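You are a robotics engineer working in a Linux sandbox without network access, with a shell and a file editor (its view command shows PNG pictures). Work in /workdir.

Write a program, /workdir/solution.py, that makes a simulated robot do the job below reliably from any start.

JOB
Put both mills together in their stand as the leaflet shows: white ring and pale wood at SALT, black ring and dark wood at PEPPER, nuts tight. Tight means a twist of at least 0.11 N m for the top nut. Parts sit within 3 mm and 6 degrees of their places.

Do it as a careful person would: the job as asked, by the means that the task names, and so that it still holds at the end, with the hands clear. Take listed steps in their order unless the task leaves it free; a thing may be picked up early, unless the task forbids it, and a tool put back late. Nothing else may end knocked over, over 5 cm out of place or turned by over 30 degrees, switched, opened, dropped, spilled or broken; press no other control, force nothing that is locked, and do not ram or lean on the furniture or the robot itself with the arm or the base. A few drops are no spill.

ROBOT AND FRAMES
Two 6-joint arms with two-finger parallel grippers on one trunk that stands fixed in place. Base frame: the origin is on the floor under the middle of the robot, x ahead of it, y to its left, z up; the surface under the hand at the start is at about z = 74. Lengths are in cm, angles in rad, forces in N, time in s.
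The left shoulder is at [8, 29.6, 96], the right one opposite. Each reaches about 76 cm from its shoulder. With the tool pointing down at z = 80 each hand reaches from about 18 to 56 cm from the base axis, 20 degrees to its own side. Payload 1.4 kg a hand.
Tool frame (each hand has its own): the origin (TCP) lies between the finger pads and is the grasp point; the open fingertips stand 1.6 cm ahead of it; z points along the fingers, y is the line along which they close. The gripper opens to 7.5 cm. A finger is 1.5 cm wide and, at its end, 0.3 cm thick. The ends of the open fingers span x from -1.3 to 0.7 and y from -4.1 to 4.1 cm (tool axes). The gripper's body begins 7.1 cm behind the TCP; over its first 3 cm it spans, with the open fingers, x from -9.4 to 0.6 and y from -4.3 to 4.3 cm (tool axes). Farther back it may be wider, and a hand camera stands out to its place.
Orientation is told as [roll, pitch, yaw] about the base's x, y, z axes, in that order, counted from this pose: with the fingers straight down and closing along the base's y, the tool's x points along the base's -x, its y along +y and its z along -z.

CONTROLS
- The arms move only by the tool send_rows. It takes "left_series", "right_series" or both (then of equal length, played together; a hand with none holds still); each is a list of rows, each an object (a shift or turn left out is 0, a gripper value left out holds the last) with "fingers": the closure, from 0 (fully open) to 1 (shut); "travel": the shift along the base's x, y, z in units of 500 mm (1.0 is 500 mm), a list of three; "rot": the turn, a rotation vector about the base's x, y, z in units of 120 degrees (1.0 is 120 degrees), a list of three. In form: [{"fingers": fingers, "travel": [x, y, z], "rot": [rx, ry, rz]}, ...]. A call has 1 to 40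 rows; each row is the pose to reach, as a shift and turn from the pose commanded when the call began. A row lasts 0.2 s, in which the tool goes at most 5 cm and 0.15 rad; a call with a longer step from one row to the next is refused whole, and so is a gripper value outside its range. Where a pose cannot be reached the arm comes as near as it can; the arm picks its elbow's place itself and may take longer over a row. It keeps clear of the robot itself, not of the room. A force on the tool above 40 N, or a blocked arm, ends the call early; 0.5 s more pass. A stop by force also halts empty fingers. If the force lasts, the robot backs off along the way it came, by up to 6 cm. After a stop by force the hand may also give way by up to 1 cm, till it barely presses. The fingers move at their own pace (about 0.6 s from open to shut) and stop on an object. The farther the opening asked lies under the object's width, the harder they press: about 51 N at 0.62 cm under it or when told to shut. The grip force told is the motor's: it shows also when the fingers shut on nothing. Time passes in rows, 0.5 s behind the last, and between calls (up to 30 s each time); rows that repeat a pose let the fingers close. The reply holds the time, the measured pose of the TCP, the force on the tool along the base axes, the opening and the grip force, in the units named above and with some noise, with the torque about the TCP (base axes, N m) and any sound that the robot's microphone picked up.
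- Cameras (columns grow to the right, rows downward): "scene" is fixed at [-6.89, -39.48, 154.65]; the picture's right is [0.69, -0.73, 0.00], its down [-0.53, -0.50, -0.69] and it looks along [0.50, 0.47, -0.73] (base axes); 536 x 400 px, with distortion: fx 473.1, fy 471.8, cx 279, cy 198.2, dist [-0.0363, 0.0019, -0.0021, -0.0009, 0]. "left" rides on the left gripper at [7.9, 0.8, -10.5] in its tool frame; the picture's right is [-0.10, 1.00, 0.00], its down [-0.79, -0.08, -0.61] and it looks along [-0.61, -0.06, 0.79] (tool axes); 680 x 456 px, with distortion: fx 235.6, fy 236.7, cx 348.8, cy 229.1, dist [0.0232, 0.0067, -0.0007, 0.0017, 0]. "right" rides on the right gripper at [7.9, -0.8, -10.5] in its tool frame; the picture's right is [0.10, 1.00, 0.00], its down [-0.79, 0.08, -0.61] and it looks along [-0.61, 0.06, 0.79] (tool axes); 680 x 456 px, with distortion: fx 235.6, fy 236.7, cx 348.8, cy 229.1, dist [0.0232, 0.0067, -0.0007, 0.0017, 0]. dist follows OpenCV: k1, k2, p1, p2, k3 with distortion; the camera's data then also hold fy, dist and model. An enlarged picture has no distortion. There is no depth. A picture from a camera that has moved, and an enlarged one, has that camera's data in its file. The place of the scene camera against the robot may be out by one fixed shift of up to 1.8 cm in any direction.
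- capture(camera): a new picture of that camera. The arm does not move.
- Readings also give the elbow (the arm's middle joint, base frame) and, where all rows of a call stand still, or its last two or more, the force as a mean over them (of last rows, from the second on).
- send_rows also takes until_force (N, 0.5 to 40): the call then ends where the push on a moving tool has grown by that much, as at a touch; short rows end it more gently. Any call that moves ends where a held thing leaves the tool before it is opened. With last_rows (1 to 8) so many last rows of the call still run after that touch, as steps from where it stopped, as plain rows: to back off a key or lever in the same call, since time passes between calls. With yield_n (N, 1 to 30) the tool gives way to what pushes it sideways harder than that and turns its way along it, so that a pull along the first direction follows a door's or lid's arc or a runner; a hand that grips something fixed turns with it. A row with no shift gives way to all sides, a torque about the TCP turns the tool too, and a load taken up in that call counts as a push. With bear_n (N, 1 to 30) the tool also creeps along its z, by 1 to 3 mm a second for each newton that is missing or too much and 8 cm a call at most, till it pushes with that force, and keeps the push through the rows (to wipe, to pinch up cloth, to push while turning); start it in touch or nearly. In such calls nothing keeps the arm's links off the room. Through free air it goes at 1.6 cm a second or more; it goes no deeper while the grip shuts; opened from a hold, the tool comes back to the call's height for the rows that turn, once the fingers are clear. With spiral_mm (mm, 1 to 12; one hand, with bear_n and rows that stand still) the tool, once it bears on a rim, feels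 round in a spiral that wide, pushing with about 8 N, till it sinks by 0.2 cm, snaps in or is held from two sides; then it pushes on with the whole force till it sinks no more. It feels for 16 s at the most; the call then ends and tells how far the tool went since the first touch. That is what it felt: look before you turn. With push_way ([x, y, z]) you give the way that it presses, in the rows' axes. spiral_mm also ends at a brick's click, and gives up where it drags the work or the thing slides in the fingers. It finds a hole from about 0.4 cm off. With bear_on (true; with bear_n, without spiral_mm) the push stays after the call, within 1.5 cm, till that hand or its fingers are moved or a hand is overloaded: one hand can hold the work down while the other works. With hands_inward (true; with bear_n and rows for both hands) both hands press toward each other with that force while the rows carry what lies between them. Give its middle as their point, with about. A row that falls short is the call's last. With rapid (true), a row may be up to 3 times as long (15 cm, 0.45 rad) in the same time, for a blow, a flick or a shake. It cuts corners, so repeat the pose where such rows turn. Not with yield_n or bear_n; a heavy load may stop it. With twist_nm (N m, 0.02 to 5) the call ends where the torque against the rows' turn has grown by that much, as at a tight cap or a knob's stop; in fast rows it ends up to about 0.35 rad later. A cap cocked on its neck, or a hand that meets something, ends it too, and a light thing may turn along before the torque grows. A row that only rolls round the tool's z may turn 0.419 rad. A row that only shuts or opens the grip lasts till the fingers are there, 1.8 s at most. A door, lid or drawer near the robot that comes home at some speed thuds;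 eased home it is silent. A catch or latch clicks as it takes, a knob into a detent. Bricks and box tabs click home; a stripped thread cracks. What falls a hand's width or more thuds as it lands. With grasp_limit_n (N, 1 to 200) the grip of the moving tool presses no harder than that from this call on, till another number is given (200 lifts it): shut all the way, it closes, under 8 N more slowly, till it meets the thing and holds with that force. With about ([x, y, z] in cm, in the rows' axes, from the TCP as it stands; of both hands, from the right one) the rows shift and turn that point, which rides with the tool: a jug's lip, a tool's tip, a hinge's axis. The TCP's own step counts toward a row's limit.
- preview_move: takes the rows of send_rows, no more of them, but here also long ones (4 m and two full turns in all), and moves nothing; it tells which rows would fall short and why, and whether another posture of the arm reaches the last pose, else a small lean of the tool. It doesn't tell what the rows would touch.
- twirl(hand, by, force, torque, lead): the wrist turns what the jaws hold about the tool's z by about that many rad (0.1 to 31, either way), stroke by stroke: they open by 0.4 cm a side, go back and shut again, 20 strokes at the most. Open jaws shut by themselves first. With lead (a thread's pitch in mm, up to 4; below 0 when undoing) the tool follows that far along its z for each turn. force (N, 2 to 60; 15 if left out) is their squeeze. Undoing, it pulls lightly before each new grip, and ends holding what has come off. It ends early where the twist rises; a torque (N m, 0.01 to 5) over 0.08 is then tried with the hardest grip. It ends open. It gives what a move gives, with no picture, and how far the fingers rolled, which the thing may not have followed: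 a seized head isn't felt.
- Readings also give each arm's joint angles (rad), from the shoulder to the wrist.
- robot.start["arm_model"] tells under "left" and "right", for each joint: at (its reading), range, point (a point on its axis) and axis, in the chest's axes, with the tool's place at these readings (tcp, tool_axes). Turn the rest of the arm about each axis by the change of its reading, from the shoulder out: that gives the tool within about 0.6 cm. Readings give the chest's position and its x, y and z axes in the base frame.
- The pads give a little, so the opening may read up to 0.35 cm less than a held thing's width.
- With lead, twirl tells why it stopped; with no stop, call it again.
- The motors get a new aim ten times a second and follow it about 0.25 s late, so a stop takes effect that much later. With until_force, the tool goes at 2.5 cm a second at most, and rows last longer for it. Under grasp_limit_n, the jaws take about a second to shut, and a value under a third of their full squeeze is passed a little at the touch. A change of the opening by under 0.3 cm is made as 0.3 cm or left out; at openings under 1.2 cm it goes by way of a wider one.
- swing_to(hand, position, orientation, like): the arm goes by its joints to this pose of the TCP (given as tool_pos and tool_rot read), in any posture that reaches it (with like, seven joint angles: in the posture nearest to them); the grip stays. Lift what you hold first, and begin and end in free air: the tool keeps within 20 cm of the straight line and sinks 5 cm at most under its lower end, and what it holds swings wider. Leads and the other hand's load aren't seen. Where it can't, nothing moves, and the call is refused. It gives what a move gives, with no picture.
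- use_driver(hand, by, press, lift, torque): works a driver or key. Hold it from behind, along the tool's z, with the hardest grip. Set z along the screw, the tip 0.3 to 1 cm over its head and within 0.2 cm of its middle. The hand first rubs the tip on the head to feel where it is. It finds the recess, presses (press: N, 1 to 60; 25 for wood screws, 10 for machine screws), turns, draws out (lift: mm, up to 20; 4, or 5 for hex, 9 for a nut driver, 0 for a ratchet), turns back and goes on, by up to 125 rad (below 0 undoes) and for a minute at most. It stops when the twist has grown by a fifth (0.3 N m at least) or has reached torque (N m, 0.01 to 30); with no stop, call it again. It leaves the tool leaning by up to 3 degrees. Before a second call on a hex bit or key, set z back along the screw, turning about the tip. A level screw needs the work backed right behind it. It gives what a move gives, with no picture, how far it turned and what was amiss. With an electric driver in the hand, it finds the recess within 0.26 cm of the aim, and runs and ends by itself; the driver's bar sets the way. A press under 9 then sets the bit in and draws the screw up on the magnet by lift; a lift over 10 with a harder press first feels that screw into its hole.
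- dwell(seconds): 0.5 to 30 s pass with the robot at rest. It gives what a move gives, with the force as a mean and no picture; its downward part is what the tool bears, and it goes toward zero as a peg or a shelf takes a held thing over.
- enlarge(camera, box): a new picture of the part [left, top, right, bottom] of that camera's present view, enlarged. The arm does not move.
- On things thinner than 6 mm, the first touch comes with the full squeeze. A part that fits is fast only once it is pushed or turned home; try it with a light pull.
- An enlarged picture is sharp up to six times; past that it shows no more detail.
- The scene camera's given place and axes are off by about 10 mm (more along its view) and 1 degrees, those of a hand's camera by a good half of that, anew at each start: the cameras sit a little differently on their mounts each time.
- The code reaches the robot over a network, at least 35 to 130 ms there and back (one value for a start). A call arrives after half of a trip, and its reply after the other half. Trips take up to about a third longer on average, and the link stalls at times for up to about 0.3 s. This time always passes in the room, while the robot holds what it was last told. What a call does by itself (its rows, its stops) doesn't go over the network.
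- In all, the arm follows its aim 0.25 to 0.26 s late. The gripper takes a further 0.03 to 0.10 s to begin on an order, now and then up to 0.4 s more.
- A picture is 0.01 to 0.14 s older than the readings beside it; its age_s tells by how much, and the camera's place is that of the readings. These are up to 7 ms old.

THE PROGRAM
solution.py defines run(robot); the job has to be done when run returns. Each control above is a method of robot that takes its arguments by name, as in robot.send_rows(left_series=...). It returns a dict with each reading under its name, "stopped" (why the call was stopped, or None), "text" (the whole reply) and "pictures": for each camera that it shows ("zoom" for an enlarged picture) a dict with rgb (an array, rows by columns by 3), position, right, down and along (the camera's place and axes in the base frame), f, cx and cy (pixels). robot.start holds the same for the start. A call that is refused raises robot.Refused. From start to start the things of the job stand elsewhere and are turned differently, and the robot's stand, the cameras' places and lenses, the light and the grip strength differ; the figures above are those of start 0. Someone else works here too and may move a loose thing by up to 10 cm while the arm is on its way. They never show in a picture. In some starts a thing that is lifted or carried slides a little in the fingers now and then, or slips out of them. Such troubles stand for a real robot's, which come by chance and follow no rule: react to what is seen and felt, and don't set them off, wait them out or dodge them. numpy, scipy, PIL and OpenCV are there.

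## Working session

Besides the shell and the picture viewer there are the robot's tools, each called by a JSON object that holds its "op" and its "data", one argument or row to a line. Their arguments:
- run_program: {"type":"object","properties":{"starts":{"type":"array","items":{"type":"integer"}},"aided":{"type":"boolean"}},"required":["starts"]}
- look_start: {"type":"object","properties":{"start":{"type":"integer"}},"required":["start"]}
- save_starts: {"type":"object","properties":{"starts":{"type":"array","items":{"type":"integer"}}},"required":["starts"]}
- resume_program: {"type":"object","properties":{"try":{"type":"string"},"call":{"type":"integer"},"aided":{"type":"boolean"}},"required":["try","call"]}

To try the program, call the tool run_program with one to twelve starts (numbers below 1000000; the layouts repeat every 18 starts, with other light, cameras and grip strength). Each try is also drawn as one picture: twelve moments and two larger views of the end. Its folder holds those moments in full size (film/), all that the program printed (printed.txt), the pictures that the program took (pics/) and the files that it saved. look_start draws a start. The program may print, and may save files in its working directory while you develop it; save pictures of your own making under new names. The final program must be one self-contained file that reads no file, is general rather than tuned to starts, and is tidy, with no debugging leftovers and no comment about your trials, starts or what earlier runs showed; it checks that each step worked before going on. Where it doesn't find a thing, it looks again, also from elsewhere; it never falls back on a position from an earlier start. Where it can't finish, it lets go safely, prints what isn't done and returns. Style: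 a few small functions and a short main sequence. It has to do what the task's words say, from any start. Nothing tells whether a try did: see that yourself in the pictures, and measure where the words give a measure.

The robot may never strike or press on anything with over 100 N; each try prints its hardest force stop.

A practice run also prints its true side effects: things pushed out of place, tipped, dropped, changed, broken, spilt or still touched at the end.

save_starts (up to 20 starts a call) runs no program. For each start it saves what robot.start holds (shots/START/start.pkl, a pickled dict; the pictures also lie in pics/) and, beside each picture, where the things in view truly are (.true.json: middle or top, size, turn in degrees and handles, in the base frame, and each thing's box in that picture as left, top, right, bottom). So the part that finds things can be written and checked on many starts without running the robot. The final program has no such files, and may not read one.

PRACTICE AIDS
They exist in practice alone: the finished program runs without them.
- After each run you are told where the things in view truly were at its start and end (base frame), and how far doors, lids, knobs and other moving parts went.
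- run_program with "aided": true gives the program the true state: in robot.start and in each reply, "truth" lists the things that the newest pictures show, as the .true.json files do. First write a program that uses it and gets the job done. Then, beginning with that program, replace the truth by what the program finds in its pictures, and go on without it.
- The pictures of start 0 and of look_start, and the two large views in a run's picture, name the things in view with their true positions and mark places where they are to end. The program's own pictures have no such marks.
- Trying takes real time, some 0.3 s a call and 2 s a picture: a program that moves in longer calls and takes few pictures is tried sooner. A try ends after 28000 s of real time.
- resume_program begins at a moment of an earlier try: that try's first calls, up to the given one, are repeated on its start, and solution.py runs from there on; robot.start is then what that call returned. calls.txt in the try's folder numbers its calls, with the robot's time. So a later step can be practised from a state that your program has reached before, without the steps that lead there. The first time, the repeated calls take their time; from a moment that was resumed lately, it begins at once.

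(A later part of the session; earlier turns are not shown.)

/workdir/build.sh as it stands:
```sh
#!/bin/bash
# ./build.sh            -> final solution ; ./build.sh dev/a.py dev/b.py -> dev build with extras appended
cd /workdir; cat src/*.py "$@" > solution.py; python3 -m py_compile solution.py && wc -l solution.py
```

```bash
cd /workdir && cat src/80_handle.py src/84_mill.py src/86_fetch.py src/90_main.py
```

```text
# ---------------------------------------------------------------- looking at parts

def look_at(arm, part, margin=3.0):
    return arm.look(part.middle, max(part.kind.shape.height, 2 * part.kind.shape.radius) + margin)


def watch(bench, arm, points, work=None):
    """Takes the hand to where its camera sees the points; if the other hand is to go through the poses work,
    from their side and out of their way. Tells whether it got there."""
    aim, distance, dip, pan, nod = np.random.default_rng(0).uniform(
        [-np.pi, 22, 0.05, -0.25, -0.45], [np.pi, 48, 0.9, 0.25, -0.1], (8000, 5)).T
    eyes = np.mean(points, 0) - distance[:, None] * np.c_[np.cos(aim) * np.cos(dip), np.sin(aim) * np.cos(dip), -np.sin(dip)]
    tools = hand_pose(eyes, aim + pan, np.pi / 2 - dip - rad(37.5) - nod) @ shift(*-arm.mount[:3, 3])
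    q, room = joint_room(arm, tools)
    score, usable = -distance / 15 - (dip / 0.6) ** 2, (room > 1) & (tools[:, 2, 3] > 92)
    if work is not None:
        score -= ((abs(wrap(aim - np.arctan2(work[0, 1, 2], work[0, 0, 2]))) - np.pi / 2) / 0.5) ** 2
    best = np.flatnonzero(usable)[np.argsort(-score[usable])[:250]]
    if not len(best):
        return False
    busy = (arm.other, arm.other.pose if work is None else work)
    gaps = clearance(arm, tools[best], hand_balls(arm.width), bench.obstacles(arm_at=busy), q[best])
    sights = np.concatenate([p + unit(eyes[best] - p)[:, None] * np.arange(4.0, 20)[:, None] for p in points], 1)
    hidden = np.minimum(bench.obstacles().distance(np.pad(sights, ((0, 0), (0, 0), (0, 1)))) - 1, 0)
    order = np.argsort(-(score[best] + 1.5 * np.minimum(gaps - 5, 0) + 2 * hidden))
    return any(bench.try_to_go(arm, tools[best[k]]) for k in order[gaps[order] > 2.5][:12:3])


def views_of(bench, point, size):
    """Pictures of the point, one from each hand that can get a view of it, the nearer first."""
    views = []
    for arm in sorted(bench.arms, key=lambda arm: norm(point - SHOULDERS[arm.side])):
        bench.park(arm.other)
        if watch(bench, arm, [point]):
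            views.append(arm.look(point, size))
    return views


def locate(bench, part, views, play):
    """Measures where and how a part rests, which may be off by about play; tells how well its outline was met."""
    shape = part.kind.shape
    best = bench.best_guess(views, [resting(shape, part.pose, play)], [resting(shape, part.pose, 2 * play + 0.2)],
                            ways_to_rest(bench, shape, views[0], views[0].project(carry(part.pose, shape.heart[None]))[0]))
    part.pose = best.pose
    return best.quality


def inspect(bench, part):
    """Measures a part from both sides; tells whether it is really there."""
    views = views_of(bench, part.middle, 2 * part.kind.shape.radius + part.kind.shape.height + 5)
    return bool(views) and locate(bench, part, views, 0.6) > 0.7


def in_fingers(arm, play, slide=0.0, swing=0.0):
    """A guess for the held part, slid along its axis and swung between the pads by so much, give or take play."""
    pivot = arm.pose @ shift(*arm.hold.point)
    arm.held.pose = arm.part_pose
    pose = pivot @ spin(1, swing) @ inv(pivot) @ arm.part_pose @ shift(z=slide)
    turns = (play / 8, 0.045 if arm.held.kind is NUTS else play / 3, play / 8)
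    return Guess(arm.held.kind.shape, pose, loose(pose, pivot, (play, 0.1, play), turns))


def check_grip(bench, arm, *watchers):
    """Measures how the part lies in the fingers. A nut's outline is the same whether it leans towards the camera or
    away from it, so that a swing has to be seen by the other hand too."""
    part, height = arm.held, arm.held.kind.shape.height
    part.pose = arm.part_pose
    swings = [0] if part.kind is NUTS and not watchers else rad(np.arange(-36, 37, 12))
    wild = (in_fingers(arm, 0.4, *change) for change in grid(np.arange(-1.0 * (height // 4), height // 4 + 1), swings))
    views = [look_at(hand, part, 3.5 + 0.25 * height) for hand in (arm, *watchers)]
    best = bench.best_guess(views, [in_fingers(arm, 0.15)], [in_fingers(arm, 0.6)], wild)
    if best.qualities[0] < 0.6 or abs(arm.width - part.kind.width) > 0.75:
        raise Trouble(f"the {part.kind.name} is not properly in the hand")
    part.pose, arm.in_hand = best.pose, inv(arm.pose) @ best.pose


def find_square(arm):
    """Measures how the square foot of the held spindle is turned. It mirrors the table, so that it shows faintly."""
    for _ in range(3):
        pose = arm.part_pose
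        view = arm.look(pose[:3, 3], 6)
        fits = [Fit(view, SPINDLE.foot, pose @ spin(2, turn), spread([0.03] * 3, 0.002, 0.002, 0.08), view.fingers)
                for turn in rad(np.arange(-45, 45, 10))]
        best = max(fits, key=lambda fit: fit.quality)
        rivals = [fit.quality for fit in fits if abs(wrap(yaw_of(fit.pose) - yaw_of(best.pose), np.pi / 2)) > 0.15]
        if best.quality > max(rivals) + 0.15:
            arm.in_hand = arm.in_hand @ spin(2, yaw_of(inv(pose) @ best.pose))
            return
        arm.move(shift(z=1.0) @ arm.pose)
    raise Trouble("the spindle's foot was not made out")


# ---------------------------------------------------------------- picking up and setting down

def lift(bench, arm):
    """Lifts the held part off the table, or straight up out of a mill."""
    foot = arm.part_pose[:3, 3]
    arm.move(shift(z=max(arm.held.kind.entry + 2 - foot[2], 0) if bench.on_axis(foot) else LIFT) @ arm.pose, 0.8)


def pick_up(bench, move):
    """Closes in on the part, looking at it, and takes it. Tells False if it turns out to need another move."""
    arm, part, release = move.arm, move.part, inv(move.grip)
    bench.park(arm.other)
    arm.open_to(part.kind.opening)
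    for back, play in ((14, 0.8), (BACK_OFF, 0.5), (4.0, 0.2), (1.2, 0.12)):
        goal = part.pose @ release @ shift(z=-back)
        if back < BACK_OFF:
            arm.move(goal)
        elif back == BACK_OFF or bench.is_free(arm, goal):
            bench.go(arm, goal)
        else:
            continue
        axis = part.pose[:3, 2]
        if locate(bench, part, [look_at(arm, part, 3 + 6 * play)], play) < 0.6:
            bench.parts.remove(part)
            raise Trouble(f"the {part.kind.name} is not where it was")
        if axis @ part.pose[:3, 2] < np.cos(rad(15)) or back >= BACK_OFF and ease_at(bench, arm, part, part.pose, move.grip[None])[0, 0] < 0:
            arm.move(arm.pose @ shift(z=min(back - BACK_OFF, 0)))
            return False
    arm.move(part.pose @ release)
    arm.settle(part.pose @ release, move.hold.point, 0.12)
    arm.grip(part.kind.force)
    arm.held, arm.hold, arm.in_hand = part, move.hold, inv(arm.pose) @ part.pose
    lift(bench, arm)
    check_grip(bench, arm)
    return True


def lower(arm, place):
    """Lowers the held part straight down to the place; tells how far above it something stopped it."""
    above = arm.part_pose[2, 3] - place[2, 3]
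    while above > 0.1:
        arm.move(arm.holding(shift(z=max(above - 1.5, -0.3)) @ place), 0.5, touching=True)
        before, above = above, arm.part_pose[2, 3] - place[2, 3]
        if above > before - 0.1:
            break
    return above


def let_go(arm):
    arm.relax()
    arm.held.pose = arm.part_pose
    arm.open_to(arm.held.kind.opening)
    arm.held = None
    arm.move(arm.pose @ shift(z=-BACK_OFF))


def set_down(bench, arm, places):
    """Puts the held part on the table, at the first of the places that the hand gets to."""
    part = arm.held
    for place in places:
        table = ease_at(bench, arm, part, place, arm.in_hand[None])[0]
        place = place @ spin(2, TURNS[table.argmax()])
        if table.max() > 0 and bench.room_round(part, place) > 0.8 and bench.try_to_go(arm, arm.holding(shift(z=LIFT) @ place)):
            lower(arm, shift(z=-0.3) @ place)
            let_go(arm)
            part.pose = place
            return
    raise Trouble(f"there is no place for the {part.kind.name}")


def put_aside(bench, arm):
    """Stands the held part on a free spot near by, or else lays it there."""
    set_down(bench, arm, [place for lying in (False, True) for place in free_places(bench, arm.held, arm.part_pose[:3, 3], lying)])


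# ---------------------------------------------------------------- putting parts into a mill

def landmarks(bench, mill, kind):
    """Guesses for what shows where a part of this kind goes in, the telling one first, and that point on it."""
    if kind is SPINDLES:
        return [Guess(STAND, bench.stand, spread([0.1] * 3, [0.002] * 3))], mill.socket
    below = {BARRELS: [RINGS], HEADS: [SPINDLES, BARRELS], NUTS: [HEADS]}[kind]
    guesses = []
    for part in map(mill.parts.get, below):
        lean = 0.012 if part.kind is SPINDLES else 0.008
        guesses.append(Guess(part.kind.shape, part.pose, spread(0.1, 0.1, 0.1, lean, lean, 0.01), 0.6 if part.kind is SPINDLES else None))
    return guesses, UP * (kind.gate - below[0].seat)


def find_gate(bench, hands, mill, gate):
    """Looks from the hands at the held part and at the place where it goes in; returns that place."""
    arm, kind = hands[0], hands[0].held.kind
    size = {SPINDLES: 9, BARRELS: 13, HEADS: 12, NUTS: 9}[kind]
    middle = gate + UP * {SPINDLES: 1.5, BARRELS: 3.5, HEADS: -1.0, NUTS: -1.5}[kind]
    held, (marks, point) = in_fingers(arm, 0.12), landmarks(bench, mill, kind)
    bench.measure([hand.look(middle, size) for hand in hands], held, *marks)
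    if marks[0].quality < Guess.MET:
        raise Trouble(f"the place for the {kind.name} was not seen")
    arm.in_hand = inv(arm.pose) @ held.pose
    if min(held.qualities) < 0.6:
        check_grip(bench, *hands)
    return carry(marks[0].pose, point[None])[0]


def shoulder_turn(arm, point, depth):
    """The turn of the joints that lowers the point by the shoulder alone, which strays least."""
    return np.array([0, depth / (norm(point[:2] - SHOULDERS[arm.side][:2]) - 2), 0, 0, 0, 0])


def enter(bench, hands, mill, yaw):
    """Pecks till the held part has gone into its close fit; returns where that is."""
    arm, kind = hands[0], hands[0].held.kind
    gate = np.r_[bench.socket(mill)[:2], kind.gate]

    def over(height):
        return arm.pose_at(arm.joints_for(arm.holding(upright(gate, yaw))) - shoulder_turn(arm, gate, height))

    for attempt in range(10):
        arm.move(over(0.9))
        if attempt % 3 == 2:
            check_grip(bench, *hands)
        arm.settle(over(0.7), arm.in_hand[:3, 3], 0.12)
        gate = find_gate(bench, hands, mill, gate)
        arm.settle(over(0.6), arm.in_hand[:3, 3], 0.05)
        for depth in (arm.part_pose[2, 3] - gate[2] + 0.6, 0.7):
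            arm.drive(arm.joints + np.outer([0.4, 0.7, 1], shoulder_turn(arm, gate, depth)), touching=True)
            if arm.part_pose[2, 3] < gate[2] - 0.3:
                return gate
    raise Trouble(f"the {kind.name} would not go in")


def push_home(arm, place):
    """Lowers the held part to its place, and tries again from a little higher if it catches on the way."""
    for _ in range(4):
        above = lower(arm, place)
        if above < 0.35:
            return
        arm.move(arm.holding(shift(z=above + 0.5) @ place))
        arm.settle(arm.holding(shift(z=above + 0.4) @ place), arm.in_hand[:3, 3], 0.08)
    raise Trouble(f"the {arm.held.kind.name} would not go home")


def put_in(bench, arm, mill):
    """Puts the held part into the mill. Tells False if the hand can't, the way that it holds the part."""
    part, kind = arm.held, arm.held.kind
    if kind is SPINDLES:
        find_square(arm)
    table = ease_in(bench, arm, part, mill, arm.in_hand[None])[0]
    turn = table[::QUARTER].argmax() * QUARTER if kind is SPINDLES else table.argmax()
    if table[turn] < 0:
        return False
    axis, yaw, low = bench.socket(mill)[:2], yaw_of(bench.stand) + TURNS[turn], lowest(kind, arm.in_hand)

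    def at(height):
        return shift(*axis, height) @ spin(2, yaw)

    mill.begun = max(mill.begun, len(mill.parts) + 1)
    bench.go(arm, arm.holding(at(kind.entry + 2)))
    work = arm.holding(at(np.linspace(kind.entry + 2, low, 3)))
    watched = kind.gate and watch(bench, arm.other, at(np.array([kind.gate + 0.5, kind.gate - 0.5]))[:, :3, 3], work)
    hands = [arm, arm.other] if watched else [arm]
    check_grip(bench, arm)
    if kind.entry != kind.gate:
        arm.move(arm.holding(at(kind.entry + 1)))
        arm.settle(arm.holding(at(kind.entry + 1)), arm.in_hand[:3, 3], 0.15)
        push_home(arm, at(kind.gate + 1.5 if kind.gate else low + 0.3))
    if kind.gate:
        axis = enter(bench, hands, mill, yaw)[:2]
    if kind is NUTS:
        hands = [arm]
        bench.park(arm.other)
        run = clockwise_run(nut_ease(bench, arm, mill, arm.in_hand[None]))[0, turn]
        stroke(arm, at(arm.part_pose[2, 3]), TURNS[:max(run, 2)])
    elif kind.gate:
        push_home(arm, at(low))
    let_go(arm)
    part.pose = at(part.foot[2] if kind is NUTS else kind.seat)
    if not sits(bench, mill, part, [look_at(hand, part) for hand in hands]):
        raise Trouble(f"the {kind.name} does not sit right")
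    mill.parts[kind] = part
    return True


def sits(bench, mill, part, views):
    """Measures a part that is on the mill's axis, and tells whether it is home; a nut may still be on its way."""
    lean = 0.01 if part.kind in (HEADS, NUTS) else 0.03
    guess = Guess(part.kind.shape, part.pose, spread(0.12, 0.12, 0.45, lean, lean, 0.03))
    bench.measure(views, guess)
    off = guess.pose[:3, 3] - bench.in_mill(mill, part.kind.seat)[:3, 3]
    home = (guess.quality > Guess.SURE and norm(off[:2]) < 0.6 and guess.pose[2, 2] > np.cos(rad(5))
            and -0.45 < off[2] < (1.2 if part.kind is NUTS else 0.45))
    if part.kind is NUTS or not home:
        part.pose = guess.pose
    return home


# ---------------------------------------------------------------- screwing the nuts on

TIGHT, SCREW_GRIP, NUT_OPENING = 0.2, 30, 3.6


def nut_ease(bench, arm, mill, grips):
    way = bench.in_mill(mill, np.array([TIP, NUTS.seat]))
    return ease(arm, way, grips, NUTS.opening, bench.obstacles([arm.held, *mill.parts.values()]))


def stroke(arm, start, turns):
    """Turns the nut clockwise from its pose start, pressing lightly; tells whether the twist rose to TIGHT."""
    return arm.follow(arm.holding(shift(z=-0.15) @ start @ spin(2, -turns[1:])), touching=True, twist_nm=TIGHT) == "twist"


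def gap_under_nut(bench, arm, mill):
    """Measures the nut and the head; returns how far they are apart."""
    head, nut = mill.parts[HEADS], mill.parts[NUTS]
    for play in (0.1, 0.4):
        guesses = [Guess(part.kind.shape, part.pose, spread([play] * 3, [0.012] * 3)) for part in (nut, head)]
        bench.measure([arm.look(nut.foot - UP, 9)], *guesses)
        if min(guess.quality for guess in guesses) > Guess.MET:
            nut.pose, head.pose = (guess.pose for guess in guesses)
            return nut.foot[2] - head.foot[2] - HEAD.height
        arm.link.call("dwell", seconds=1.5)
    raise Trouble("the nut is not on its spindle")


def screw_on(bench, mill):
    """Turns the nut stroke by stroke till it is down on the head and the twist has risen twice running."""
    nut, grips = mill.parts[NUTS], grips_of(NUTS.mill_holds)
    tables = np.array([nut_ease(bench, arm, mill, grips) for arm in bench.arms])
    runs = clockwise_run(tables - 3.0)
    scores = runs - np.array([[hold.cost] for hold in NUTS.mill_holds]) * 6 + 0.1 * tables
    side, choice, turn = np.unravel_index(scores.argmax(), scores.shape)
    arm, hold, turns = bench.arms[side], NUTS.mill_holds[choice], TURNS[:runs[side, choice, turn]]
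    if len(turns) < 4:
        raise Trouble("no hand can turn the nut")
    yaw, arm.in_hand, idle, stops = yaw_of(bench.stand) + TURNS[turn], hold.pose, 0, 0
    bench.park(arm.other)
    arm.open_to(NUT_OPENING)
    bench.go(arm, arm.holding(upright(nut.foot, yaw)) @ shift(z=-BACK_OFF))
    gap_under_nut(bench, arm, mill)
    arm.move(arm.holding(upright(nut.foot, yaw)))
    for _ in range(int(rad(3300) / turns[-1])):
        gap = gap_under_nut(bench, arm, mill)
        start, idle = upright(nut.foot, yaw), idle + (gap < -0.05)
        arm.settle(arm.holding(start), hold.point, 0.12)
        arm.grip(SCREW_GRIP if idle < 5 else 1.5 * SCREW_GRIP)
        gripped = abs(arm.width - NUTS.width) < 0.25
        stops = stops + 1 if gripped and stroke(arm, start, turns) and gap < 0.1 else 0
        mill.tight = stops == 2
        arm.relax()
        arm.open_to(NUT_OPENING)
        if mill.tight:
            break
        turned = wrap(yaw - yaw_of(arm.part_pose) - np.pi / 2) + np.pi / 2
        arm.follow(arm.holding(start @ spin(2, -np.linspace(turned, 0, 12)[1:])))
    arm.move(arm.pose @ shift(z=-BACK_OFF))
    if not mill.tight:
        raise Trouble("the nut does not get tight")


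# ---------------------------------------------------------------- fetching a nut from beyond the fingers' reach

def in_reach(bench, nut, place):
    """How easily the nut could be taken from that place once the other parts are off the table."""
    obstacles = bench.obstacles([part for part in bench.parts if part is nut or part.kind is not NUTS])
    return max(ease(arm, place[None], grips_of(NUTS.mill_holds), NUTS.opening, obstacles).max() for arm in bench.arms)


def drag_way(start, end):
    """A barrel's poses: down over the point start, along the table to the point end, and up."""
    return shift(*np.transpose([start + 3 * UP, start, (start + end) / 2, end, end + 3 * UP]))


def drag_ease(bench, arm, barrel, nut, end, grips):
    return ease(arm, drag_way(nut.foot, end), grips, BARRELS.opening, bench.obstacles([barrel, nut]))


def drags(bench, nut):
    """Moves that take a barrel so that it can pull the nut to a place where the fingers get at it."""
    grips, takes = grips_of(BARRELS.holds), [(barrel, ease_of_all(bench, barrel, barrel.pose)) for barrel in bench.loose(BARRELS)]
    for length, heading in grid([7, 10, 13], rad(np.arange(90, 271, 15))):
        end = nut.foot + length * np.array([np.cos(heading), np.sin(heading), 0])
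        if in_reach(bench, nut, shift(*(end + unit(nut.foot - end) * 2.5))) < 3:
            continue
        for barrel, here in takes:
            room = bench.room_round(barrel, shift(*np.linspace(nut.foot, end, 8).T), [nut])
            if room[0] > -0.5 and room.min() > min(room[0] - 0.1, 1.2) and room[-1] > 1.2:
                yield Move(bench, barrel, here, np.array([drag_ease(bench, arm, barrel, nut, end, grips) for arm in bench.arms]), end)


def take_off(bench, mill):
    """Takes the topmost part off the mill and puts it aside."""
    part = mill.parts[KINDS[len(mill.parts) - 1]]
    ways = np.array([ease_in(bench, arm, part, mill, grips_of(part.kind.mill_holds)) for arm in bench.arms])
    part.pose = bench.in_mill(mill, part.kind.seat)
    move = Move(bench, part, ways, ways, None)
    if move and pick_up(bench, move):
        mill.parts.popitem()
        put_aside(bench, move.arm)


def fetch(bench, nut):
    """Sets a barrel over the nut like a cup, pulls it closer, and puts the barrel back."""
    if not inspect(bench, nut):
        raise Trouble("the nut is not where it was")
    if not nut.stands or in_reach(bench, nut, nut.pose) > 0:
        return
    if not bench.loose(BARRELS):
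        return take_off(bench, min(bench.mills, key=lambda mill: len(mill.parts)))
    move = best_of(drags(bench, nut))
    if not move:
        raise Trouble("the nut is out of reach")
    arm, barrel, home = move.arm, move.part, move.part.pose
    if not pick_up(bench, move):
        return
    table = drag_ease(bench, arm, barrel, nut, move.place, arm.in_hand[None])[0]
    if table.max() > 0:
        way = drag_way(nut.foot, move.place) @ spin(2, TURNS[table.argmax()])
        bench.go(arm, arm.holding(way[0]))
        check_grip(bench, arm)
        arm.settle(arm.holding(way[0]), arm.in_hand[:3, 3], 0.15)
        above = lower(arm, shift(z=-0.5) @ way[1]) - 0.5
        if above < 0.8:
            arm.move(arm.holding(shift(z=above + 0.1) @ way[3]), 0.5, touching=True)
            nut.pose = shift(*(move.place + 0.85 * unit(nut.foot - move.place)))
        arm.move(shift(z=3) @ arm.pose, 0.6)
    set_down(bench, arm, [home, *free_places(bench, barrel, home[:3, 3])])


# ---------------------------------------------------------------- the job

def is_stuck(bench, mill, part, views):
    """Looks for the part on its way down the mill's axis."""
    guesses = [Guess(part.kind.shape, bench.in_mill(mill, height), spread(0.25, 0.25, 0.4, 0.08, 0.08, 0.03))
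               for height in np.arange(part.kind.seat + 0.5, part.kind.entry + 0.5)]
    for guess in guesses:
        part.pose = guess.pose
        bench.measure(views, guess)
    best = max(guesses, key=lambda guess: np.mean(guess.qualities))
    part.pose = best.pose
    return min(best.qualities) > Guess.SURE and best.quality > Guess.GOOD


def take_stock(bench, mill):
    """Sees how far the mill has got; the topmost part tells. One that is stuck counts as a loose part."""
    views = views_of(bench, bench.socket(mill) + 7 * UP, 22)
    if not views:
        raise Trouble(f"there is no view of the {mill.name} mill")
    others = [part for part in bench.parts if norm((part.foot - bench.socket(mill))[:2]) > 2]
    for count in range(mill.begun, -1, -1):
        mill.parts = {kind: Part(kind, mill.pale if kind in COLOURED else None, bench.in_mill(mill, kind.seat)) for kind in KINDS[:count]}
        bench.parts = others + list(mill.parts.values())
        if not count or sits(bench, mill, bench.parts[-1], views):
            break
        if is_stuck(bench, mill, bench.parts[-1], views):
            mill.parts.popitem()
            break
    mill.tight &= NUTS in mill.parts


def survey(bench):
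    """Looks over the table for the leaflet and all the parts."""
    views = [view for arm in bench.arms for place in SURVEY for view in glance(bench, arm, place)]
    if bench.table is None:
        bench.table = bare_map(views, TABLE + 0.2)
        bench.leaflet = leaflet_in(bench.table)
    recheck_stand(bench, views)
    for mill in bench.mills:
        if mill.begun:
            take_stock(bench, mill)
    bench.parts = [part for part in bench.parts if bench.on_axis(part.foot) or part.stands and likeness(bench, views, part) > 0.66]
    for fallen in (False, True):
        gather(bench, views, fallen)
    bench.known = True


def free_hands(bench):
    """Puts down what the hands still hold, and takes them away from the things. A nut stays on its spindle."""
    for arm in bench.arms:
        if arm.held and arm.width > arm.held.kind.width / 2:
            foot = arm.part_pose[:3, 3]
            if not (arm.held.kind is NUTS and bench.on_axis(foot) and foot[2] < TIP - 0.1):
                lift(bench, arm)
                put_aside(bench, arm)
        arm.held = None
        if arm.read("gripper_force") > 3:
            arm.relax()
            arm.open_to(arm.width + 2)
        backs = [pose for pose in arm.pose @ shift(z=np.array([-10, -BACK_OFF])) if bench.is_free(arm, pose)]
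        if backs and arm.pose[2, 3] < 94:
            bench.try_to_go(arm, backs[0])
        bench.park(arm)


def add_part(bench, mill, kind):
    """Takes a part of that kind to the mill, or one step towards that."""
    parts = [part for part in bench.loose(kind) if part.pale in (None, mill.pale)]
    moves = list(filter(None, (choose(bench, part, mill) for part in parts)))
    moves = moves or list(filter(None, (make_room(bench, part) for part in parts)))
    if not moves:
        raise Trouble(f"no {kind.name} for the {mill.name} mill is within reach")
    move = max(moves, key=lambda move: move.score + 2 * (move.place is None))
    if not pick_up(bench, move):
        return
    if move.place is not None:
        set_down(bench, move.arm, [move.place])
    elif not put_in(bench, move.arm, mill):
        put_aside(bench, move.arm)


def next_step(bench):
    """Does the next thing that is to be done, in the leaflet's order. Tells True once all is seen to be done."""
    if bench.stand is None:
        return calibrate(bench)
    if not bench.known:
        free_hands(bench)
        return survey(bench)
    far = [nut for nut in bench.loose(NUTS) if nut.stands and in_reach(bench, nut, nut.pose) < 0]
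    for kind in KINDS:
        for mill in bench.mills:
            if kind not in mill.parts:
                return fetch(bench, far[0]) if far and kind not in (SPINDLES, RINGS) else add_part(bench, mill, kind)
            if kind is NUTS and not mill.tight:
                return screw_on(bench, mill)
    for mill in bench.mills:
        take_stock(bench, mill)
    return all(mill.tight for mill in bench.mills)


def run(robot):
    bench, troubles = Bench(robot), 0
    for arm in bench.arms:
        measure_mount(arm)
    for _ in range(60):
        try:
            if troubles > 10 or next_step(bench):
                break
        except (Trouble, robot.Refused) as trouble:
            print(f"Looking again: {trouble}.")
            bench.known, troubles = False, troubles + 1
    try:
        free_hands(bench)
    except (Trouble, robot.Refused) as trouble:
        print(f"The hands are not clear: {trouble}.")
    for mill in bench.mills:
        lacking = [kind.name for kind in KINDS if kind not in mill.parts] + ["tightening"] * (not mill.tight)
        print(f"The {mill.name} mill " + (f"lacks: {', '.join(lacking)}." if lacking else "is together and tight."))
```

```bash
cd /workdir && ./build.sh && cat dev/hooks.py dev/lib.py dev/show.py dev/calls.py && cat dev/t_choose.py
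```

```text
2054 solution.py


# ======================= dev hooks
import pickle, time, traceback, io
np.set_printoptions(precision=2, suppress=True, linewidth=220)
LOG = []; _T0 = time.time(); _N = {'pic': 0, 'call': 0}; _LINK = []; _B = []
_TXT = open('log.txt', 'w')
def dbg(*a):
    t = _LINK[0].now['clock'] if _LINK else 0
    print(f"[{_N['call']:4d} p{_N['pic']:3d} {t:6.1f}]", *a, file=_TXT, flush=True)
def save_log(): pickle.dump(LOG, open('log.pkl', 'wb'))
_call = Link.call
def call(self, control, **a):
    if not _LINK: _LINK.append(self)
    r = _call(self, control, **a); _N['call'] += 1
    if control in ('enlarge', 'capture'): _N['pic'] += 1
    LOG.append(dict(kind='call', n=_N['call'], control=control, side=[k for k in a if 'series' in k], opts={k: v for k, v in a.items() if 'series' not in k},
                    now={k: v for k, v in r.items() if k not in ('pictures', 'arm_model')}))
    if r['stopped']: dbg('STOPPED', control, r['stopped'])
    for line in r['text'].split('\n'):
        if any(w in line.lower() for w in ('sound', 'thud', 'crack', 'click', 'short', 'heard')): dbg('TEXT', line[:200])
    return r
Link.call = call
def shape_name(s):
    if isinstance(s, Fingers): return ('Fingers', 2 * s.half)
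    if s is SPINDLE.foot: return 'FOOT'
    for k, v in globals().items():
        if v is s and k.isupper(): return k
_view = View.__init__
def view_init(self, picture, pose, arm):
    _view(self, picture, pose, arm); self.index = _N['pic'] - 1
    LOG.append(dict(kind='view', index=self.index, pose=pose, truth=_LINK[0].now.get('truth'), side=arm.side, reading=arm.reading, slack=arm.slack,
                    tool=arm.pose, width=arm.width, table_tint=arm.table_tint, fingers=[(shape_name(h), p) for h, p in self.fingers]))
View.__init__ = view_init
_fit = Fit.__init__
def fit_init(self, view, shape, T, cov, hiders=()):
    _fit(self, view, shape, T, cov, hiders)
    LOG.append(dict(kind='fit', index=view.index, cam=view.pose, shape=shape_name(shape), T=T, cov=cov, hiders=[(shape_name(h), p) for h, p in hiders],
                    pose=self.pose, post=self.cov, quality=self.quality, visible=self.visible))
Fit.__init__ = fit_init
def truth(word): return [t for t in (_LINK[0].now.get('truth') or []) if word in t['name']]
_G = [np.zeros(3)]
def tr_of(word, near):
    c = truth(word)
    return min(c, key=lambda t: norm(np.array(t['centre']) + _G[0] - near)) if c else None
def tshow(part, tag, arm=None):
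    P = arm.part_pose if arm else part.pose; mid = carry(P, part.kind.shape.middle[None])[0]; t = tr_of(part.kind.name, mid)
    s = f"  {tag:7s} {part.kind.name} foot {P[:3, 3]} ax {np.degrees(P[:2, 2]).round(1)}"
    if t: s += f" | err {mid - _G[0] - t['centre']} z {t['foot_top_z'][0]} tilt {t['tilt']} yaw {t['yaw']}"
    if part.kind is SPINDLES: s += f" myyaw {np.degrees(yaw_of(P)):.1f}"
    if arm: s += f" | w {arm.width} F {np.round(arm.read('ft_force')).astype(int)}"
    dbg(s)
def traced(name, after=None, before=None):
    f = globals()[name]
    def g(*a, **k):
        n = _N['call']
        if before: before(*a, **k)
        r = f(*a, **k)
        if after: after(r, _N['call'] - n, *a, **k)
        return r
    globals()[name] = g
_settle = Arm.settle
def settle(self, goal, point, within, tries=10):
    n = _N['call']; r = _settle(self, goal, point, within, tries); off = displacement(self.pose @ shift(*point), goal @ shift(*point))
    LOG.append(dict(kind='settle', ok=r, n=_N['call'] - n, within=within, off=off))
    if not r: dbg('   settle failed; off mm', off[:3] * 10, 'deg', np.degrees(off[3:]))
    return r
Arm.settle = settle
_measure = measure; _QUIET = [0]
def measure(views, guesses, hiders):
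    before, cams = [g.pose for g in guesses], [v.pose for v in views]; _measure(views, guesses, hiders)
    if _QUIET[0] <= 0:
        dbg('    m', [v.index for v in views], *[f"{shape_name(g.shape)} q{np.round(g.qualities, 2)} d{displacement(b @ shift(*g.shape.middle), g.pose @ shift(*g.shape.middle))[:3].round(2)}" for g, b in zip(guesses, before)])
_best = Bench.best_guess
def best_guess(self, views, *rounds):
    seen = []
    def watchd(r, k):
        for g in r: seen.append((k, g, g.pose)); yield g
    _QUIET[0] += 1
    try: best = _best(self, views, *[watchd(r, k) for k, r in enumerate(rounds)])
    finally: _QUIET[0] -= 1
    k = next(k for k, g, _ in seen if g is best); p0 = seen[0][2]; d = displacement(p0 @ shift(*best.shape.middle), best.pose @ shift(*best.shape.middle))
    dbg('    b', [v.index for v in views], shape_name(best.shape), 'round', k, 'q', np.round(best.qualities, 2), 'd', d[:3].round(2), 'turn %.0f' % np.degrees(np.arccos(min(1, p0[:3, 2] @ best.pose[:3, 2]))),
        'all', [round(float(max(min(g.qualities) for j, g, _ in seen if j == r)), 2) for r in sorted({j for j, _, _ in seen})])
    return best
Bench.best_guess = best_guess
def after_cal(r, n, bench):
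    st = [t for e in LOG if e['kind'] == 'view' for t in e['truth'] or [] if 'stand' in t['name']]
    dbg('CAL stand', bench.stand[:3, 3], np.degrees(yaw_of(bench.stand)).round(1), 'salt', bench.mills[0].socket, 'truth', st and (st[-1]['centre'], st[-1]['yaw']))
    if st: _G[0] = np.r_[bench.stand[:2, 3] - st[-1]['centre'][:2], 0]
traced('calibrate', after_cal)
_observe = Calibration.observe
def observe(self, arm):
    b = arm.pose; ok = _observe(self, arm); f = max([e for e in LOG if e['kind'] == 'fit'][-2:], key=lambda e: e['quality']); d = displacement(b, arm.pose)
    dbg('  cal', arm.side, ok, 'votes %.2f' % self.votes, 'q %.2f vis %.2f' % (f['quality'], f['visible']), 'shift', d[:3], np.degrees(d[3:])); return ok
Calibration.observe = observe
traced('measure_mount', lambda r, n, arm: dbg('mount', arm.side, arm.mount[:3, 3] - arm.given_mount[:3, 3], np.round([e['quality'] for e in LOG if e['kind'] == 'fit'][-3:], 2), 'tint', arm.table_tint))
traced('gather', lambda *a: _QUIET.__setitem__(0, 0), lambda *a: _QUIET.__setitem__(0, 1))
traced('survey', lambda r, n, b: dbg('SURVEY', [(p.kind.name[:2] + {None: '', True: 'P', False: 'D'}[None if p.pale is None else bool(p.pale)], *p.foot[:2].round(1).tolist(), *([] if p.stands else ['tilt', int(np.degrees(np.arccos(p.pose[2, 2])))])) for p in b.parts], 'missing', [k.name for k in b.missing()], 'leaflet', b.leaflet is not NO_LEAFLET))
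traced('pick_up', lambda r, n, b, m: r or dbg('  replan'), lambda b, m: dbg('PICK', m.part.kind.name, m.arm.side, m.part.foot, 'angle', np.degrees(np.arccos(-m.hold.pose[2, 2])).round(), 'score %.1f' % m.score, 'to', None if m.place is None else m.place if m.place.ndim == 1 else m.place[:3, 3]))
traced('put_in', lambda r, n, b, arm, mill: dbg('  put_in', r), lambda b, arm, mill: dbg('PUT', arm.held.kind.name, mill.name, b.socket(mill)))
traced('locate', lambda r, n, b, part, view, play: (play < 0.15 or r < 0.6) and tshow(part, f'locate {r:.2f}'))
traced('inspect', lambda r, n, b, part: (tshow(part, f'INSPECT {r}'), _QUIET.__setitem__(0, _QUIET[0] + 1)), lambda *a: _QUIET.__setitem__(0, _QUIET[0] - 1))
traced('check_grip', lambda r, n, bench, arm, *w: tshow(arm.held, 'grip', arm))
traced('find_square', lambda r, n, arm: (dbg('   square', [(round(float(np.degrees(wrap(yaw_of(e['pose']), np.pi / 2)))), round(float(e['quality']), 2)) for e in sorted([e for e in LOG if e['kind'] == 'fit'][-9:], key=lambda e: -e['quality'])[:5]]), tshow(arm.held, 'square', arm)))
traced('find_gate', lambda r, n, b, hands, mill, gate: dbg('   gate', r, 'from socket', (r - b.socket(mill))[:2]))
traced('enter', lambda r, n, b, hands, *a: tshow(hands[0].held, 'in', hands[0]))
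traced('lower', lambda r, n, arm, place: dbg('   lower', n, 'above %.2f' % r, 'off', (arm.part_pose - place)[:2, 3]))
traced('watch', lambda r, n, b, arm, *a: dbg('   watch', r, arm.side, arm.pose[:3, 3]))
traced('sits', lambda r, n, b, mill, part, v: tshow(part, f'sits {r}'))
traced('stroke', lambda r, n, arm, start, turns: dbg('   stroke', r, len(turns), 'Tz', arm.read('ft_torque')[2], 'w', arm.width, 'F', np.round(arm.read('ft_force')).astype(int), 'left', np.degrees(wrap(yaw_of(arm.part_pose) - yaw_of(start) + turns[-1])).round(), [(t['foot_top_z'][0], t['yaw'], t['tilt']) for t in [tr_of('nut', start[:3, 3])] if t]))
traced('gap_under_nut', lambda r, n, *a: dbg('   gap %.2f' % r))
traced('screw_on', None, lambda b, mill: dbg('SCREW', mill.name))
traced('set_down', lambda r, n, *a: dbg('  set down'))
traced('make_room', lambda r, n, b, part: dbg('MAKE_ROOM', part.kind.name, bool(r)))
traced('likeness', lambda r, n, b, v, part: _QUIET.__setitem__(0, _QUIET[0] - 1), lambda *a: _QUIET.__setitem__(0, _QUIET[0] + 1))
traced('take_off', None, lambda b, mill: dbg('TAKE_OFF', mill.name))
traced('fetch', None, lambda b, nut: dbg('FETCH', nut.foot))
traced('take_stock', lambda r, n, b, mill: dbg('STOCK', mill.name, mill.begun, '->', len(mill.parts)))
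traced('is_stuck', lambda r, n, b, mill, part, v: (_QUIET.__setitem__(0, 0), tshow(part, f'stuck {r}')), lambda *a: _QUIET.__setitem__(0, 1))
def state_of(b):
    idx = lambda p: next((i for i, q in enumerate(b.parts) if q is p), None)
    return dict(arms=[dict(errors=a.errors, slack=a.slack, ahead=a.ahead, mount=a.mount, given_mount=a.given_mount, table_tint=a.table_tint) for a in b.arms],
                parts=[(KINDS.index(p.kind), p.pale, p.pose) for p in b.parts], stand=b.stand, leaflet=b.leaflet, known=b.known,
                table=None if b.table is None else (b.table[::4, ::4] * 100).astype(np.int8), G=_G[0],
                mills=[dict(socket=m.socket, tight=m.tight, begun=m.begun, parts=[idx(p) for p in m.parts.values()]) for m in b.mills],
                held=[a.held and (idx(a.held), a.held.kind.holds.index(a.hold), a.in_hand) for a in b.arms])
_next = next_step; MAX_TROUBLE = [4]
def next_step(b):
    LOG.append(dict(kind='state', call=_N['call'], state=state_of(b))); save_log()
    try: return _next(b)
    except Trouble as t:
        dbg('TROUBLE', t, '@', [f.name for f in traceback.extract_tb(t.__traceback__) if f.name not in ('g', 'next_step')]); MAX_TROUBLE[0] -= 1
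        if MAX_TROUBLE[0] < 0: return True
        raise
_run = run
def run(robot):
    try: _run(robot)
    except Exception: dbg(traceback.format_exc()); print(traceback.format_exc()[-400:])
    finally: save_log(); dbg('END real', round(time.time() - _T0))
import glob,json,pickle,sys,os,time
for f in sorted(glob.glob('/workdir/src/*.py')): exec(compile(open(f).read(),f,'exec'))
np.set_printoptions(precision=2, suppress=True, linewidth=220)
class _A: table_tint=None; width=0; pose=shift(0,0,-100)
NOARM=_A(); NOARM.other=NOARM
def load_pic(f):
    c=json.load(open(f[:-4]+'.json')); c['rgb']=cv2.imread(f)[:,:,::-1]; return c
def load_view(f,pose=None):
    c=load_pic(f); return View(c,camera_pose(c) if pose is None else pose,NOARM)
def draw(view,items,z=1):
    im=cv2.resize(view.rgb.astype(np.uint8)[:,:,::-1].copy(),None,fx=z,fy=z,interpolation=cv2.INTER_CUBIC)
    for shape,T,col,*h in items:
        tr=Trace(view,shape,T,h[0] if h else ())
        for u,v in tr.pixels: cv2.circle(im,(int(((u+.5)*z-.5)*16),int(((v+.5)*z-.5)*16)),14,col,-1,cv2.LINE_AA,4)
    return im
def label(im,t):
    for k,l in enumerate(t.split('\n')):
        cv2.putText(im,l,(4,16+18*k),0,0.55,(0,0,0),3,cv2.LINE_AA); cv2.putText(im,l,(4,16+18*k),0,0.55,(0,255,255),1,cv2.LINE_AA)
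    return im
def sheet(ims,out,cols=3,scale=1.0):
    ims=[cv2.resize(i,None,fx=scale,fy=scale,interpolation=cv2.INTER_AREA) if scale!=1 else i for i in ims]
    h=max(i.shape[0] for i in ims); w=max(i.shape[1] for i in ims); rows=-(-len(ims)//cols)
    S=np.zeros((rows*h,cols*w,3),np.uint8)
    for k,i in enumerate(ims): S[k//cols*h:k//cols*h+i.shape[0],k%cols*w:k%cols*w+i.shape[1]]=i
    cv2.imwrite(out,S)
from scipy.spatial import cKDTree
def measured_edges(view,shape,T,width=2.0,hiders=()):
    tr=Trace(view,shape,T,hiders); where,st=tr.peaks(view,int(3*width+2))
    w=st*np.exp(-0.5*(where/width)**2); j=w.argmax(1); i=np.arange(len(j)); k=w[i,j]>0.25
    return (tr.pixels+where[i,j][:,None]*tr.normals)[k],tr.normals[k]
def edge_res(view,shape,T,px,nn):
    eye=carry(inv(T),view.eye[None])[0]; sc=view.f/norm(eye-shape.middle)
    P,Tg,_=shape.edges(eye,1.5/sc); W=carry(T,P); u=view.project(W); a=unit(view.project(W+1e-3*Tg@T[:3,:3].T)-u); n=a[:,::-1]*[1,-1]
    f=lambda u,n:np.c_[u,4*(n[:,0]**2-n[:,1]**2),8*n[:,0]*n[:,1]]
    j=cKDTree(f(u,n)).query(f(px,nn))[1]; sg=np.sign((n[j]*nn).sum(1))
    return ((px-u[j])*n[j]).sum(1)*sg,sc
def fit_shape(make,x0,sd,obs,rounds=4,widths=(3,2,1.5,1.2)):
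    """obs: list of [view,T,cov,hiders]; Schur-complement Gauss-Newton"""
    x=np.array(x0,float); x0=x.copy(); sd=np.array(sd,float)*np.ones(len(x)); T0=[o[1].copy() for o in obs]
    for w in widths:
        E=[measured_edges(o[0],make(x),o[1],w,o[3]) for o in obs]
        for it in range(2):
            H=np.diag(1/sd**2); g=-(x-x0)/sd**2; back=[]; allr=[]
            shapes=[make(x+np.eye(len(x))[k]*0.004) for k in range(len(x))]; sh=make(x)
            for o,(px,nn),t0 in zip(obs,E,T0):
                v,T,cov=o[:3]
                if len(px)<10: back.append(None); continue
                r,sc=edge_res(v,sh,T,px,nn); allr.append(r)
                A=np.stack([(edge_res(v,s,T,px,nn)[0]-r)/0.004 for s in shapes],-1); A=np.clip(A,-3*sc,3*sc)
                B=np.stack([(edge_res(v,sh,T@from_twist(d*5e-4),px,nn)[0]-r)/5e-4 for d in np.eye(6)],-1)
                wt=1/(1+(r/(w/2))**2)/0.7**2
                Hb=(B.T*wt)@B+inv(cov); gb=-(B.T*wt)@r-inv(cov)@to_twist(inv(t0)@T); C=(A.T*wt)@B
                H+=(A.T*wt)@A-C@inv(Hb)@C.T; g+=-(A.T*wt)@r-C@inv(Hb)@gb; back.append((Hb,gb,C))
            dx=np.linalg.solve(H,g); x+=dx
            for o,b in zip(obs,back):
                if b: o[1]=o[1]@from_twist(np.linalg.solve(b[0],b[1]-b[2].T@dx))
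        print('w',w,'med',np.median(abs(np.concatenate(allr))).round(3),np.round(x,3).tolist())
    print('sd',np.sqrt(np.diag(inv(H))).round(3).tolist())
    return x
class Run:
    def __init__(s,d):
        s.d=d if d.startswith('/') else '/workdir/runs/'+d; s.log=pickle.load(open(s.d+'/log.pkl','rb'))
        s.files=[f for f in sorted(glob.glob(s.d+'/pics/*.png'),key=lambda f:int(os.path.basename(f).split('_')[0])) if not os.path.basename(f).startswith('000')]
        s.views={e['index']:e for e in s.log if e['kind']=='view'}; s.fits=[e for e in s.log if e['kind']=='fit']
    def view(s,i,pose=None):
        e=s.views[i]; v=load_view(s.files[i],e['pose'] if pose is None else pose)
        for k in ('side','reading','slack','tool','width','index','truth','table_tint'): setattr(v,k,e.get(k))
        v.fingers=[(get_shape(n),p) for n,p in e['fingers']] if 'fingers' in e else [(Fingers(v.width),v.tool)]
        return v
    def show(s,e,z=1,extra=()):
        v=s.view(e['index'],e['cam']); h=[(get_shape(n),p) for n,p in e['hiders']]; sh=get_shape(e['shape'])
        return label(draw(v,[(sh,e['T'],(255,200,0),h),(sh,e['pose'],(0,0,255),h),*extra],z),f"{s.d[-12:]} p{e['index']} {e['shape']} q{e['quality']:.2f} v{e['visible']:.2f}")
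def get_shape(n): return Fingers(n[1]) if isinstance(n,tuple) else SPINDLE.foot if n=='FOOT' else globals()[n]
def survey_views(s):
    r=Run(f'008_start{s}'); cal=[e for e in r.log if e['kind']=='cal'][-1]; out=[]
    for i,e in r.views.items():
        if e.get('tag')=='survey':
            err=cal['x'][3:].reshape(2,-1)[int(e['side']=='right')]
            tool=true_pose(e['side'],e['reading'],err,e['slack']); v=r.view(i,tool@cal['mounts'][e['side']][0]); v.tool=tool; v.raw=e['pose']; v.fingers=[(Fingers(v.width),tool)]; out.append(v)
    for side in SHOULDERS:
        V=[v for v in out if v.side==side]; t=np.median(tints(np.vstack([v.rgb[:300:4,::4] for v in V[:2]+V[6:8]])).reshape(-1,3),0)
        for v in V: v.table_tint=t
    return out
def things(s): return json.load(open(f'/workdir/shots/{s}/pics/000_scene.true.json'))['things']

class FakeRobot:
    def __init__(s,n): s.start=pickle.load(open(f'/workdir/shots/{n}/start.pkl','rb'))
def true_stand(s):
    t=[t for t in things(s) if 'stand' in t['name']][0]; return upright([*t['centre'][:2],76],rad(t['yaw']))

def true_bench(s):
    b=Bench(FakeRobot(s)); b.stand=true_stand(s); T=things(s)

    for k in KINDS:
        for t in T:
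            if k.name in t['name']:
                if t.get('tilt',0)>20: print('   tilted',t)
                b.parts.append(Part(k,None,upright([*t['centre'][:2],TABLE],rad(t['yaw']))))
    b.table=np.ones(CELLS.shape[:2],np.float32)
    M=pickle.load(open('/workdir/tmp/maps.pkl','rb'))
    if s in M: b.table,b.leaflet=M[s]
    else: b.leaflet=block(shift(200,0,TABLE),(20,100,27))
    return b
"""python3 dev/show.py [cols scale] RUN:pic ... : pictures with all fits made in them (cyan prior, red result)"""
exec(open('/workdir/dev/lib.py').read())
A=sys.argv[1:]; cols,scale=(int(A.pop(0)),float(A.pop(0))) if ':' not in A[0] else (3,.75); R={}; ims=[]
for a in A:
    d,ps=a.split(':'); d=d if '_' in d else d.replace('/','_start'); r=R.setdefault(d,None) or Run(d); R[d]=r
    for p in map(int,ps.split(',')):
        F=[e for e in r.fits if e['index']==p]; F=list({str(e['shape']):e for e in sorted(F,key=lambda e:e['quality'])}.values())
        v=r.view(p,F[0]['cam'] if F else None); items=[]
        for e in F:
            h=[(get_shape(n),q) for n,q in e['hiders']]; sh=get_shape(e['shape']); M=v.pose@inv(e['cam'])
            items+=[(sh,M@e['T'],(255,200,0),h),(sh,M@e['pose'],(0,0,255),h)]
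        ims.append(label(draw(v,items),f"{d} p{p} {v.side}\n"+' '.join(f"{e['shape']} {e['quality']:.2f}" for e in F)))
sheet(ims,'/workdir/tmp/a.png',cols,scale)
"""python3 dev/calls.py RUN first last side : readings of calls"""
import pickle,sys,numpy as np
np.set_printoptions(precision=3,suppress=True,linewidth=200)
L=pickle.load(open(f"/workdir/runs/{sys.argv[1].replace('/','_start')}/log.pkl",'rb')); s=sys.argv[4]
for e in L:
    if e['kind']=='call' and int(sys.argv[2])<=e['n']<=int(sys.argv[3]):
        n=e['now']; print(e['n'],e['control'][:4],''.join(x[0] for x in e['side']),n.get('clock'),*[np.array(n[f'{s}_{k}']) for k in ('tool_pos','joint angles','ft_force','width') if f'{s}_{k}' in n],n['stopped'] or '')
exec(open('/workdir/dev/t_survey2.py').read().split("if __name__")[0])
def state_at(d,call):
    r=Run(d); S=[e for e in r.log if e['kind']=='state' and e['state']['known']]; return r,restore(r,[s for s in S if s['call']>=call][0]['state'])
def tag(kind,h): return f"{carry(inv(h.pose),h.point[None])[0,2]:.1f}/{np.degrees(np.arccos(-h.pose[2,2])):.0f}{'' if inv(h.pose)[2,0]<0 else 'f'}"
def brief(kind,T): return [{tag(kind,h):(int((t>0).sum()),round(float(t.max()),1)) for h,t in zip(kind.holds,A) if t.max()>0} for A in T]
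if __name__=='__main__':
  for a in sys.argv[1:]:
    d,call,kind,m=a.split(':'); r,b=state_at(d.replace('/','_start'),int(call)); kind=[k for k in KINDS if k.name==kind][0]; mill=b.mills[int(m)]
    for part in b.loose(kind):
        if part.pale not in (None,mill.pale): continue
        t0=time.time(); mv=choose(b,part,mill)
        print(a,'foot',part.foot,'axis',part.pose[:3,2],'->',mv and (mv.arm.side,tag(kind,mv.hold),round(mv.score,1),None if mv.place is None else mv.place[:3,2:].T),f'{time.time()-t0:.0f}s')
        print('  here',brief(kind,[ease_at(b,arm,part,part.pose,grips_of(kind.holds)) for arm in b.arms]))
        print('  into',brief(kind,[ease_in(b,arm,part,mill,grips_of(kind.mill_holds)) for arm in b.arms]))
        P=b.parts; b.parts=[part]; print('  alone',brief(kind,[ease_at(b,arm,part,part.pose,grips_of(kind.holds)) for arm in b.arms])); b.parts=P
```

```bash
cd /workdir && ls runs | tail -5; ls runs/022* | head -20; cat dev/report.py; cat dev/faults.py
```

```text
022_start61
022_start62
022_start64
022_start66
022_start69
runs/022_start54:
calls.txt
film
film.png
log.pkl
log.txt
pics
printed.txt
solution.py

runs/022_start55:
calls.txt
film
film.png
log.pkl
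log.txt
pics
printed.txt
solution.py

"""python3 dev/report.py RUN : short account of each start of a run"""
import sys,glob,re,os
for d in sorted(glob.glob(f'/workdir/runs/{sys.argv[1]}_start*'),key=lambda d:int(d.split('start')[-1])):
    if not os.path.exists(d+'/log.txt'): print(os.path.basename(d),'no log'); continue
    L=open(d+'/log.txt').read().split('\n'); P=open(d+'/printed.txt').read() if os.path.exists(d+'/printed.txt') else ''
    cal=[l for l in L if 'CAL stand' in l]; m=cal and re.search(r'\] ([-\d.]+) salt.*, ([-\d.]+)\)',cal[0]); yaw=f'yaw err {(float(m[1])-float(m[2])+180)%360-180:.1f}' if m else ''
    votes=[l for l in L if 'votes' in l]; end=[l for l in L if 'END' in l]
    n=lambda w:sum(w in l for l in L)
    print('==',os.path.basename(d),yaw,'votes',votes and re.search(r'votes (\S+)',votes[-1])[1],'|',end and end[0],'| picks',n('PICK'),'replans',n('replan'),'gates',n('   gate'),'strokes',n('   stroke'),'settlefail',n('settle failed'),'|',' '.join(l[4:] for l in P.split('\n') if l.startswith('The '))[:150])
    for l in L:
        if any(w in l for w in ('TROUBLE','Traceback','TEXT','FETCH','put_in False','INSPECT','MAKE_ROOM','TAKE_OFF')) or 'STOPPED' in l and 'torque grew' not in l or 'SURVEY' in l and "missing []" not in l or re.search(r' round 2',l): print('    ',l[:230])

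# ======================= dev: lets parts fall on purpose to practise the recovery
import json, os
PLAN = FAULT_PLAN
MAX_TROUBLE[0] = 8
_F = dict(todo=None, armed=None, rng=None)
_put = put_in
def put_in(bench, arm, mill):
    if _F['todo'] is None:
        key = min(PLAN, key=lambda k: norm(np.array(k) - (bench.stand[:2, 3] - _G[0][:2])))
        _F['todo'] = list(PLAN[key]); dbg('FAULTS', _F['todo'])
    for f in _F['todo']:
        if f[0] == arm.held.kind.name and f[1] == mill.name: _F['armed'] = (arm, f[2]); _F['todo'].remove(f); break
    try: return _put(bench, arm, mill)
    finally: _F['armed'] = None
_drive = Arm.drive
def drive(self, path, touching=False, **o):
    if _F['armed'] and _F['armed'][0] is self and len(path) > 4:
        share = _F['armed'][1]; _F['armed'] = None
        _drive(self, path[:max(1, int(share * len(path)))])
        dbg('TEXT DROP', self.held.kind.name, 'from', self.part_pose[:3, 3]); self.open_to(FULL_OPENING); self.link.call('dwell', seconds=1.0); self.grip(20)
        raise Trouble('dropped on purpose')
    return _drive(self, path, touching, **o)
Arm.drive = drive
```

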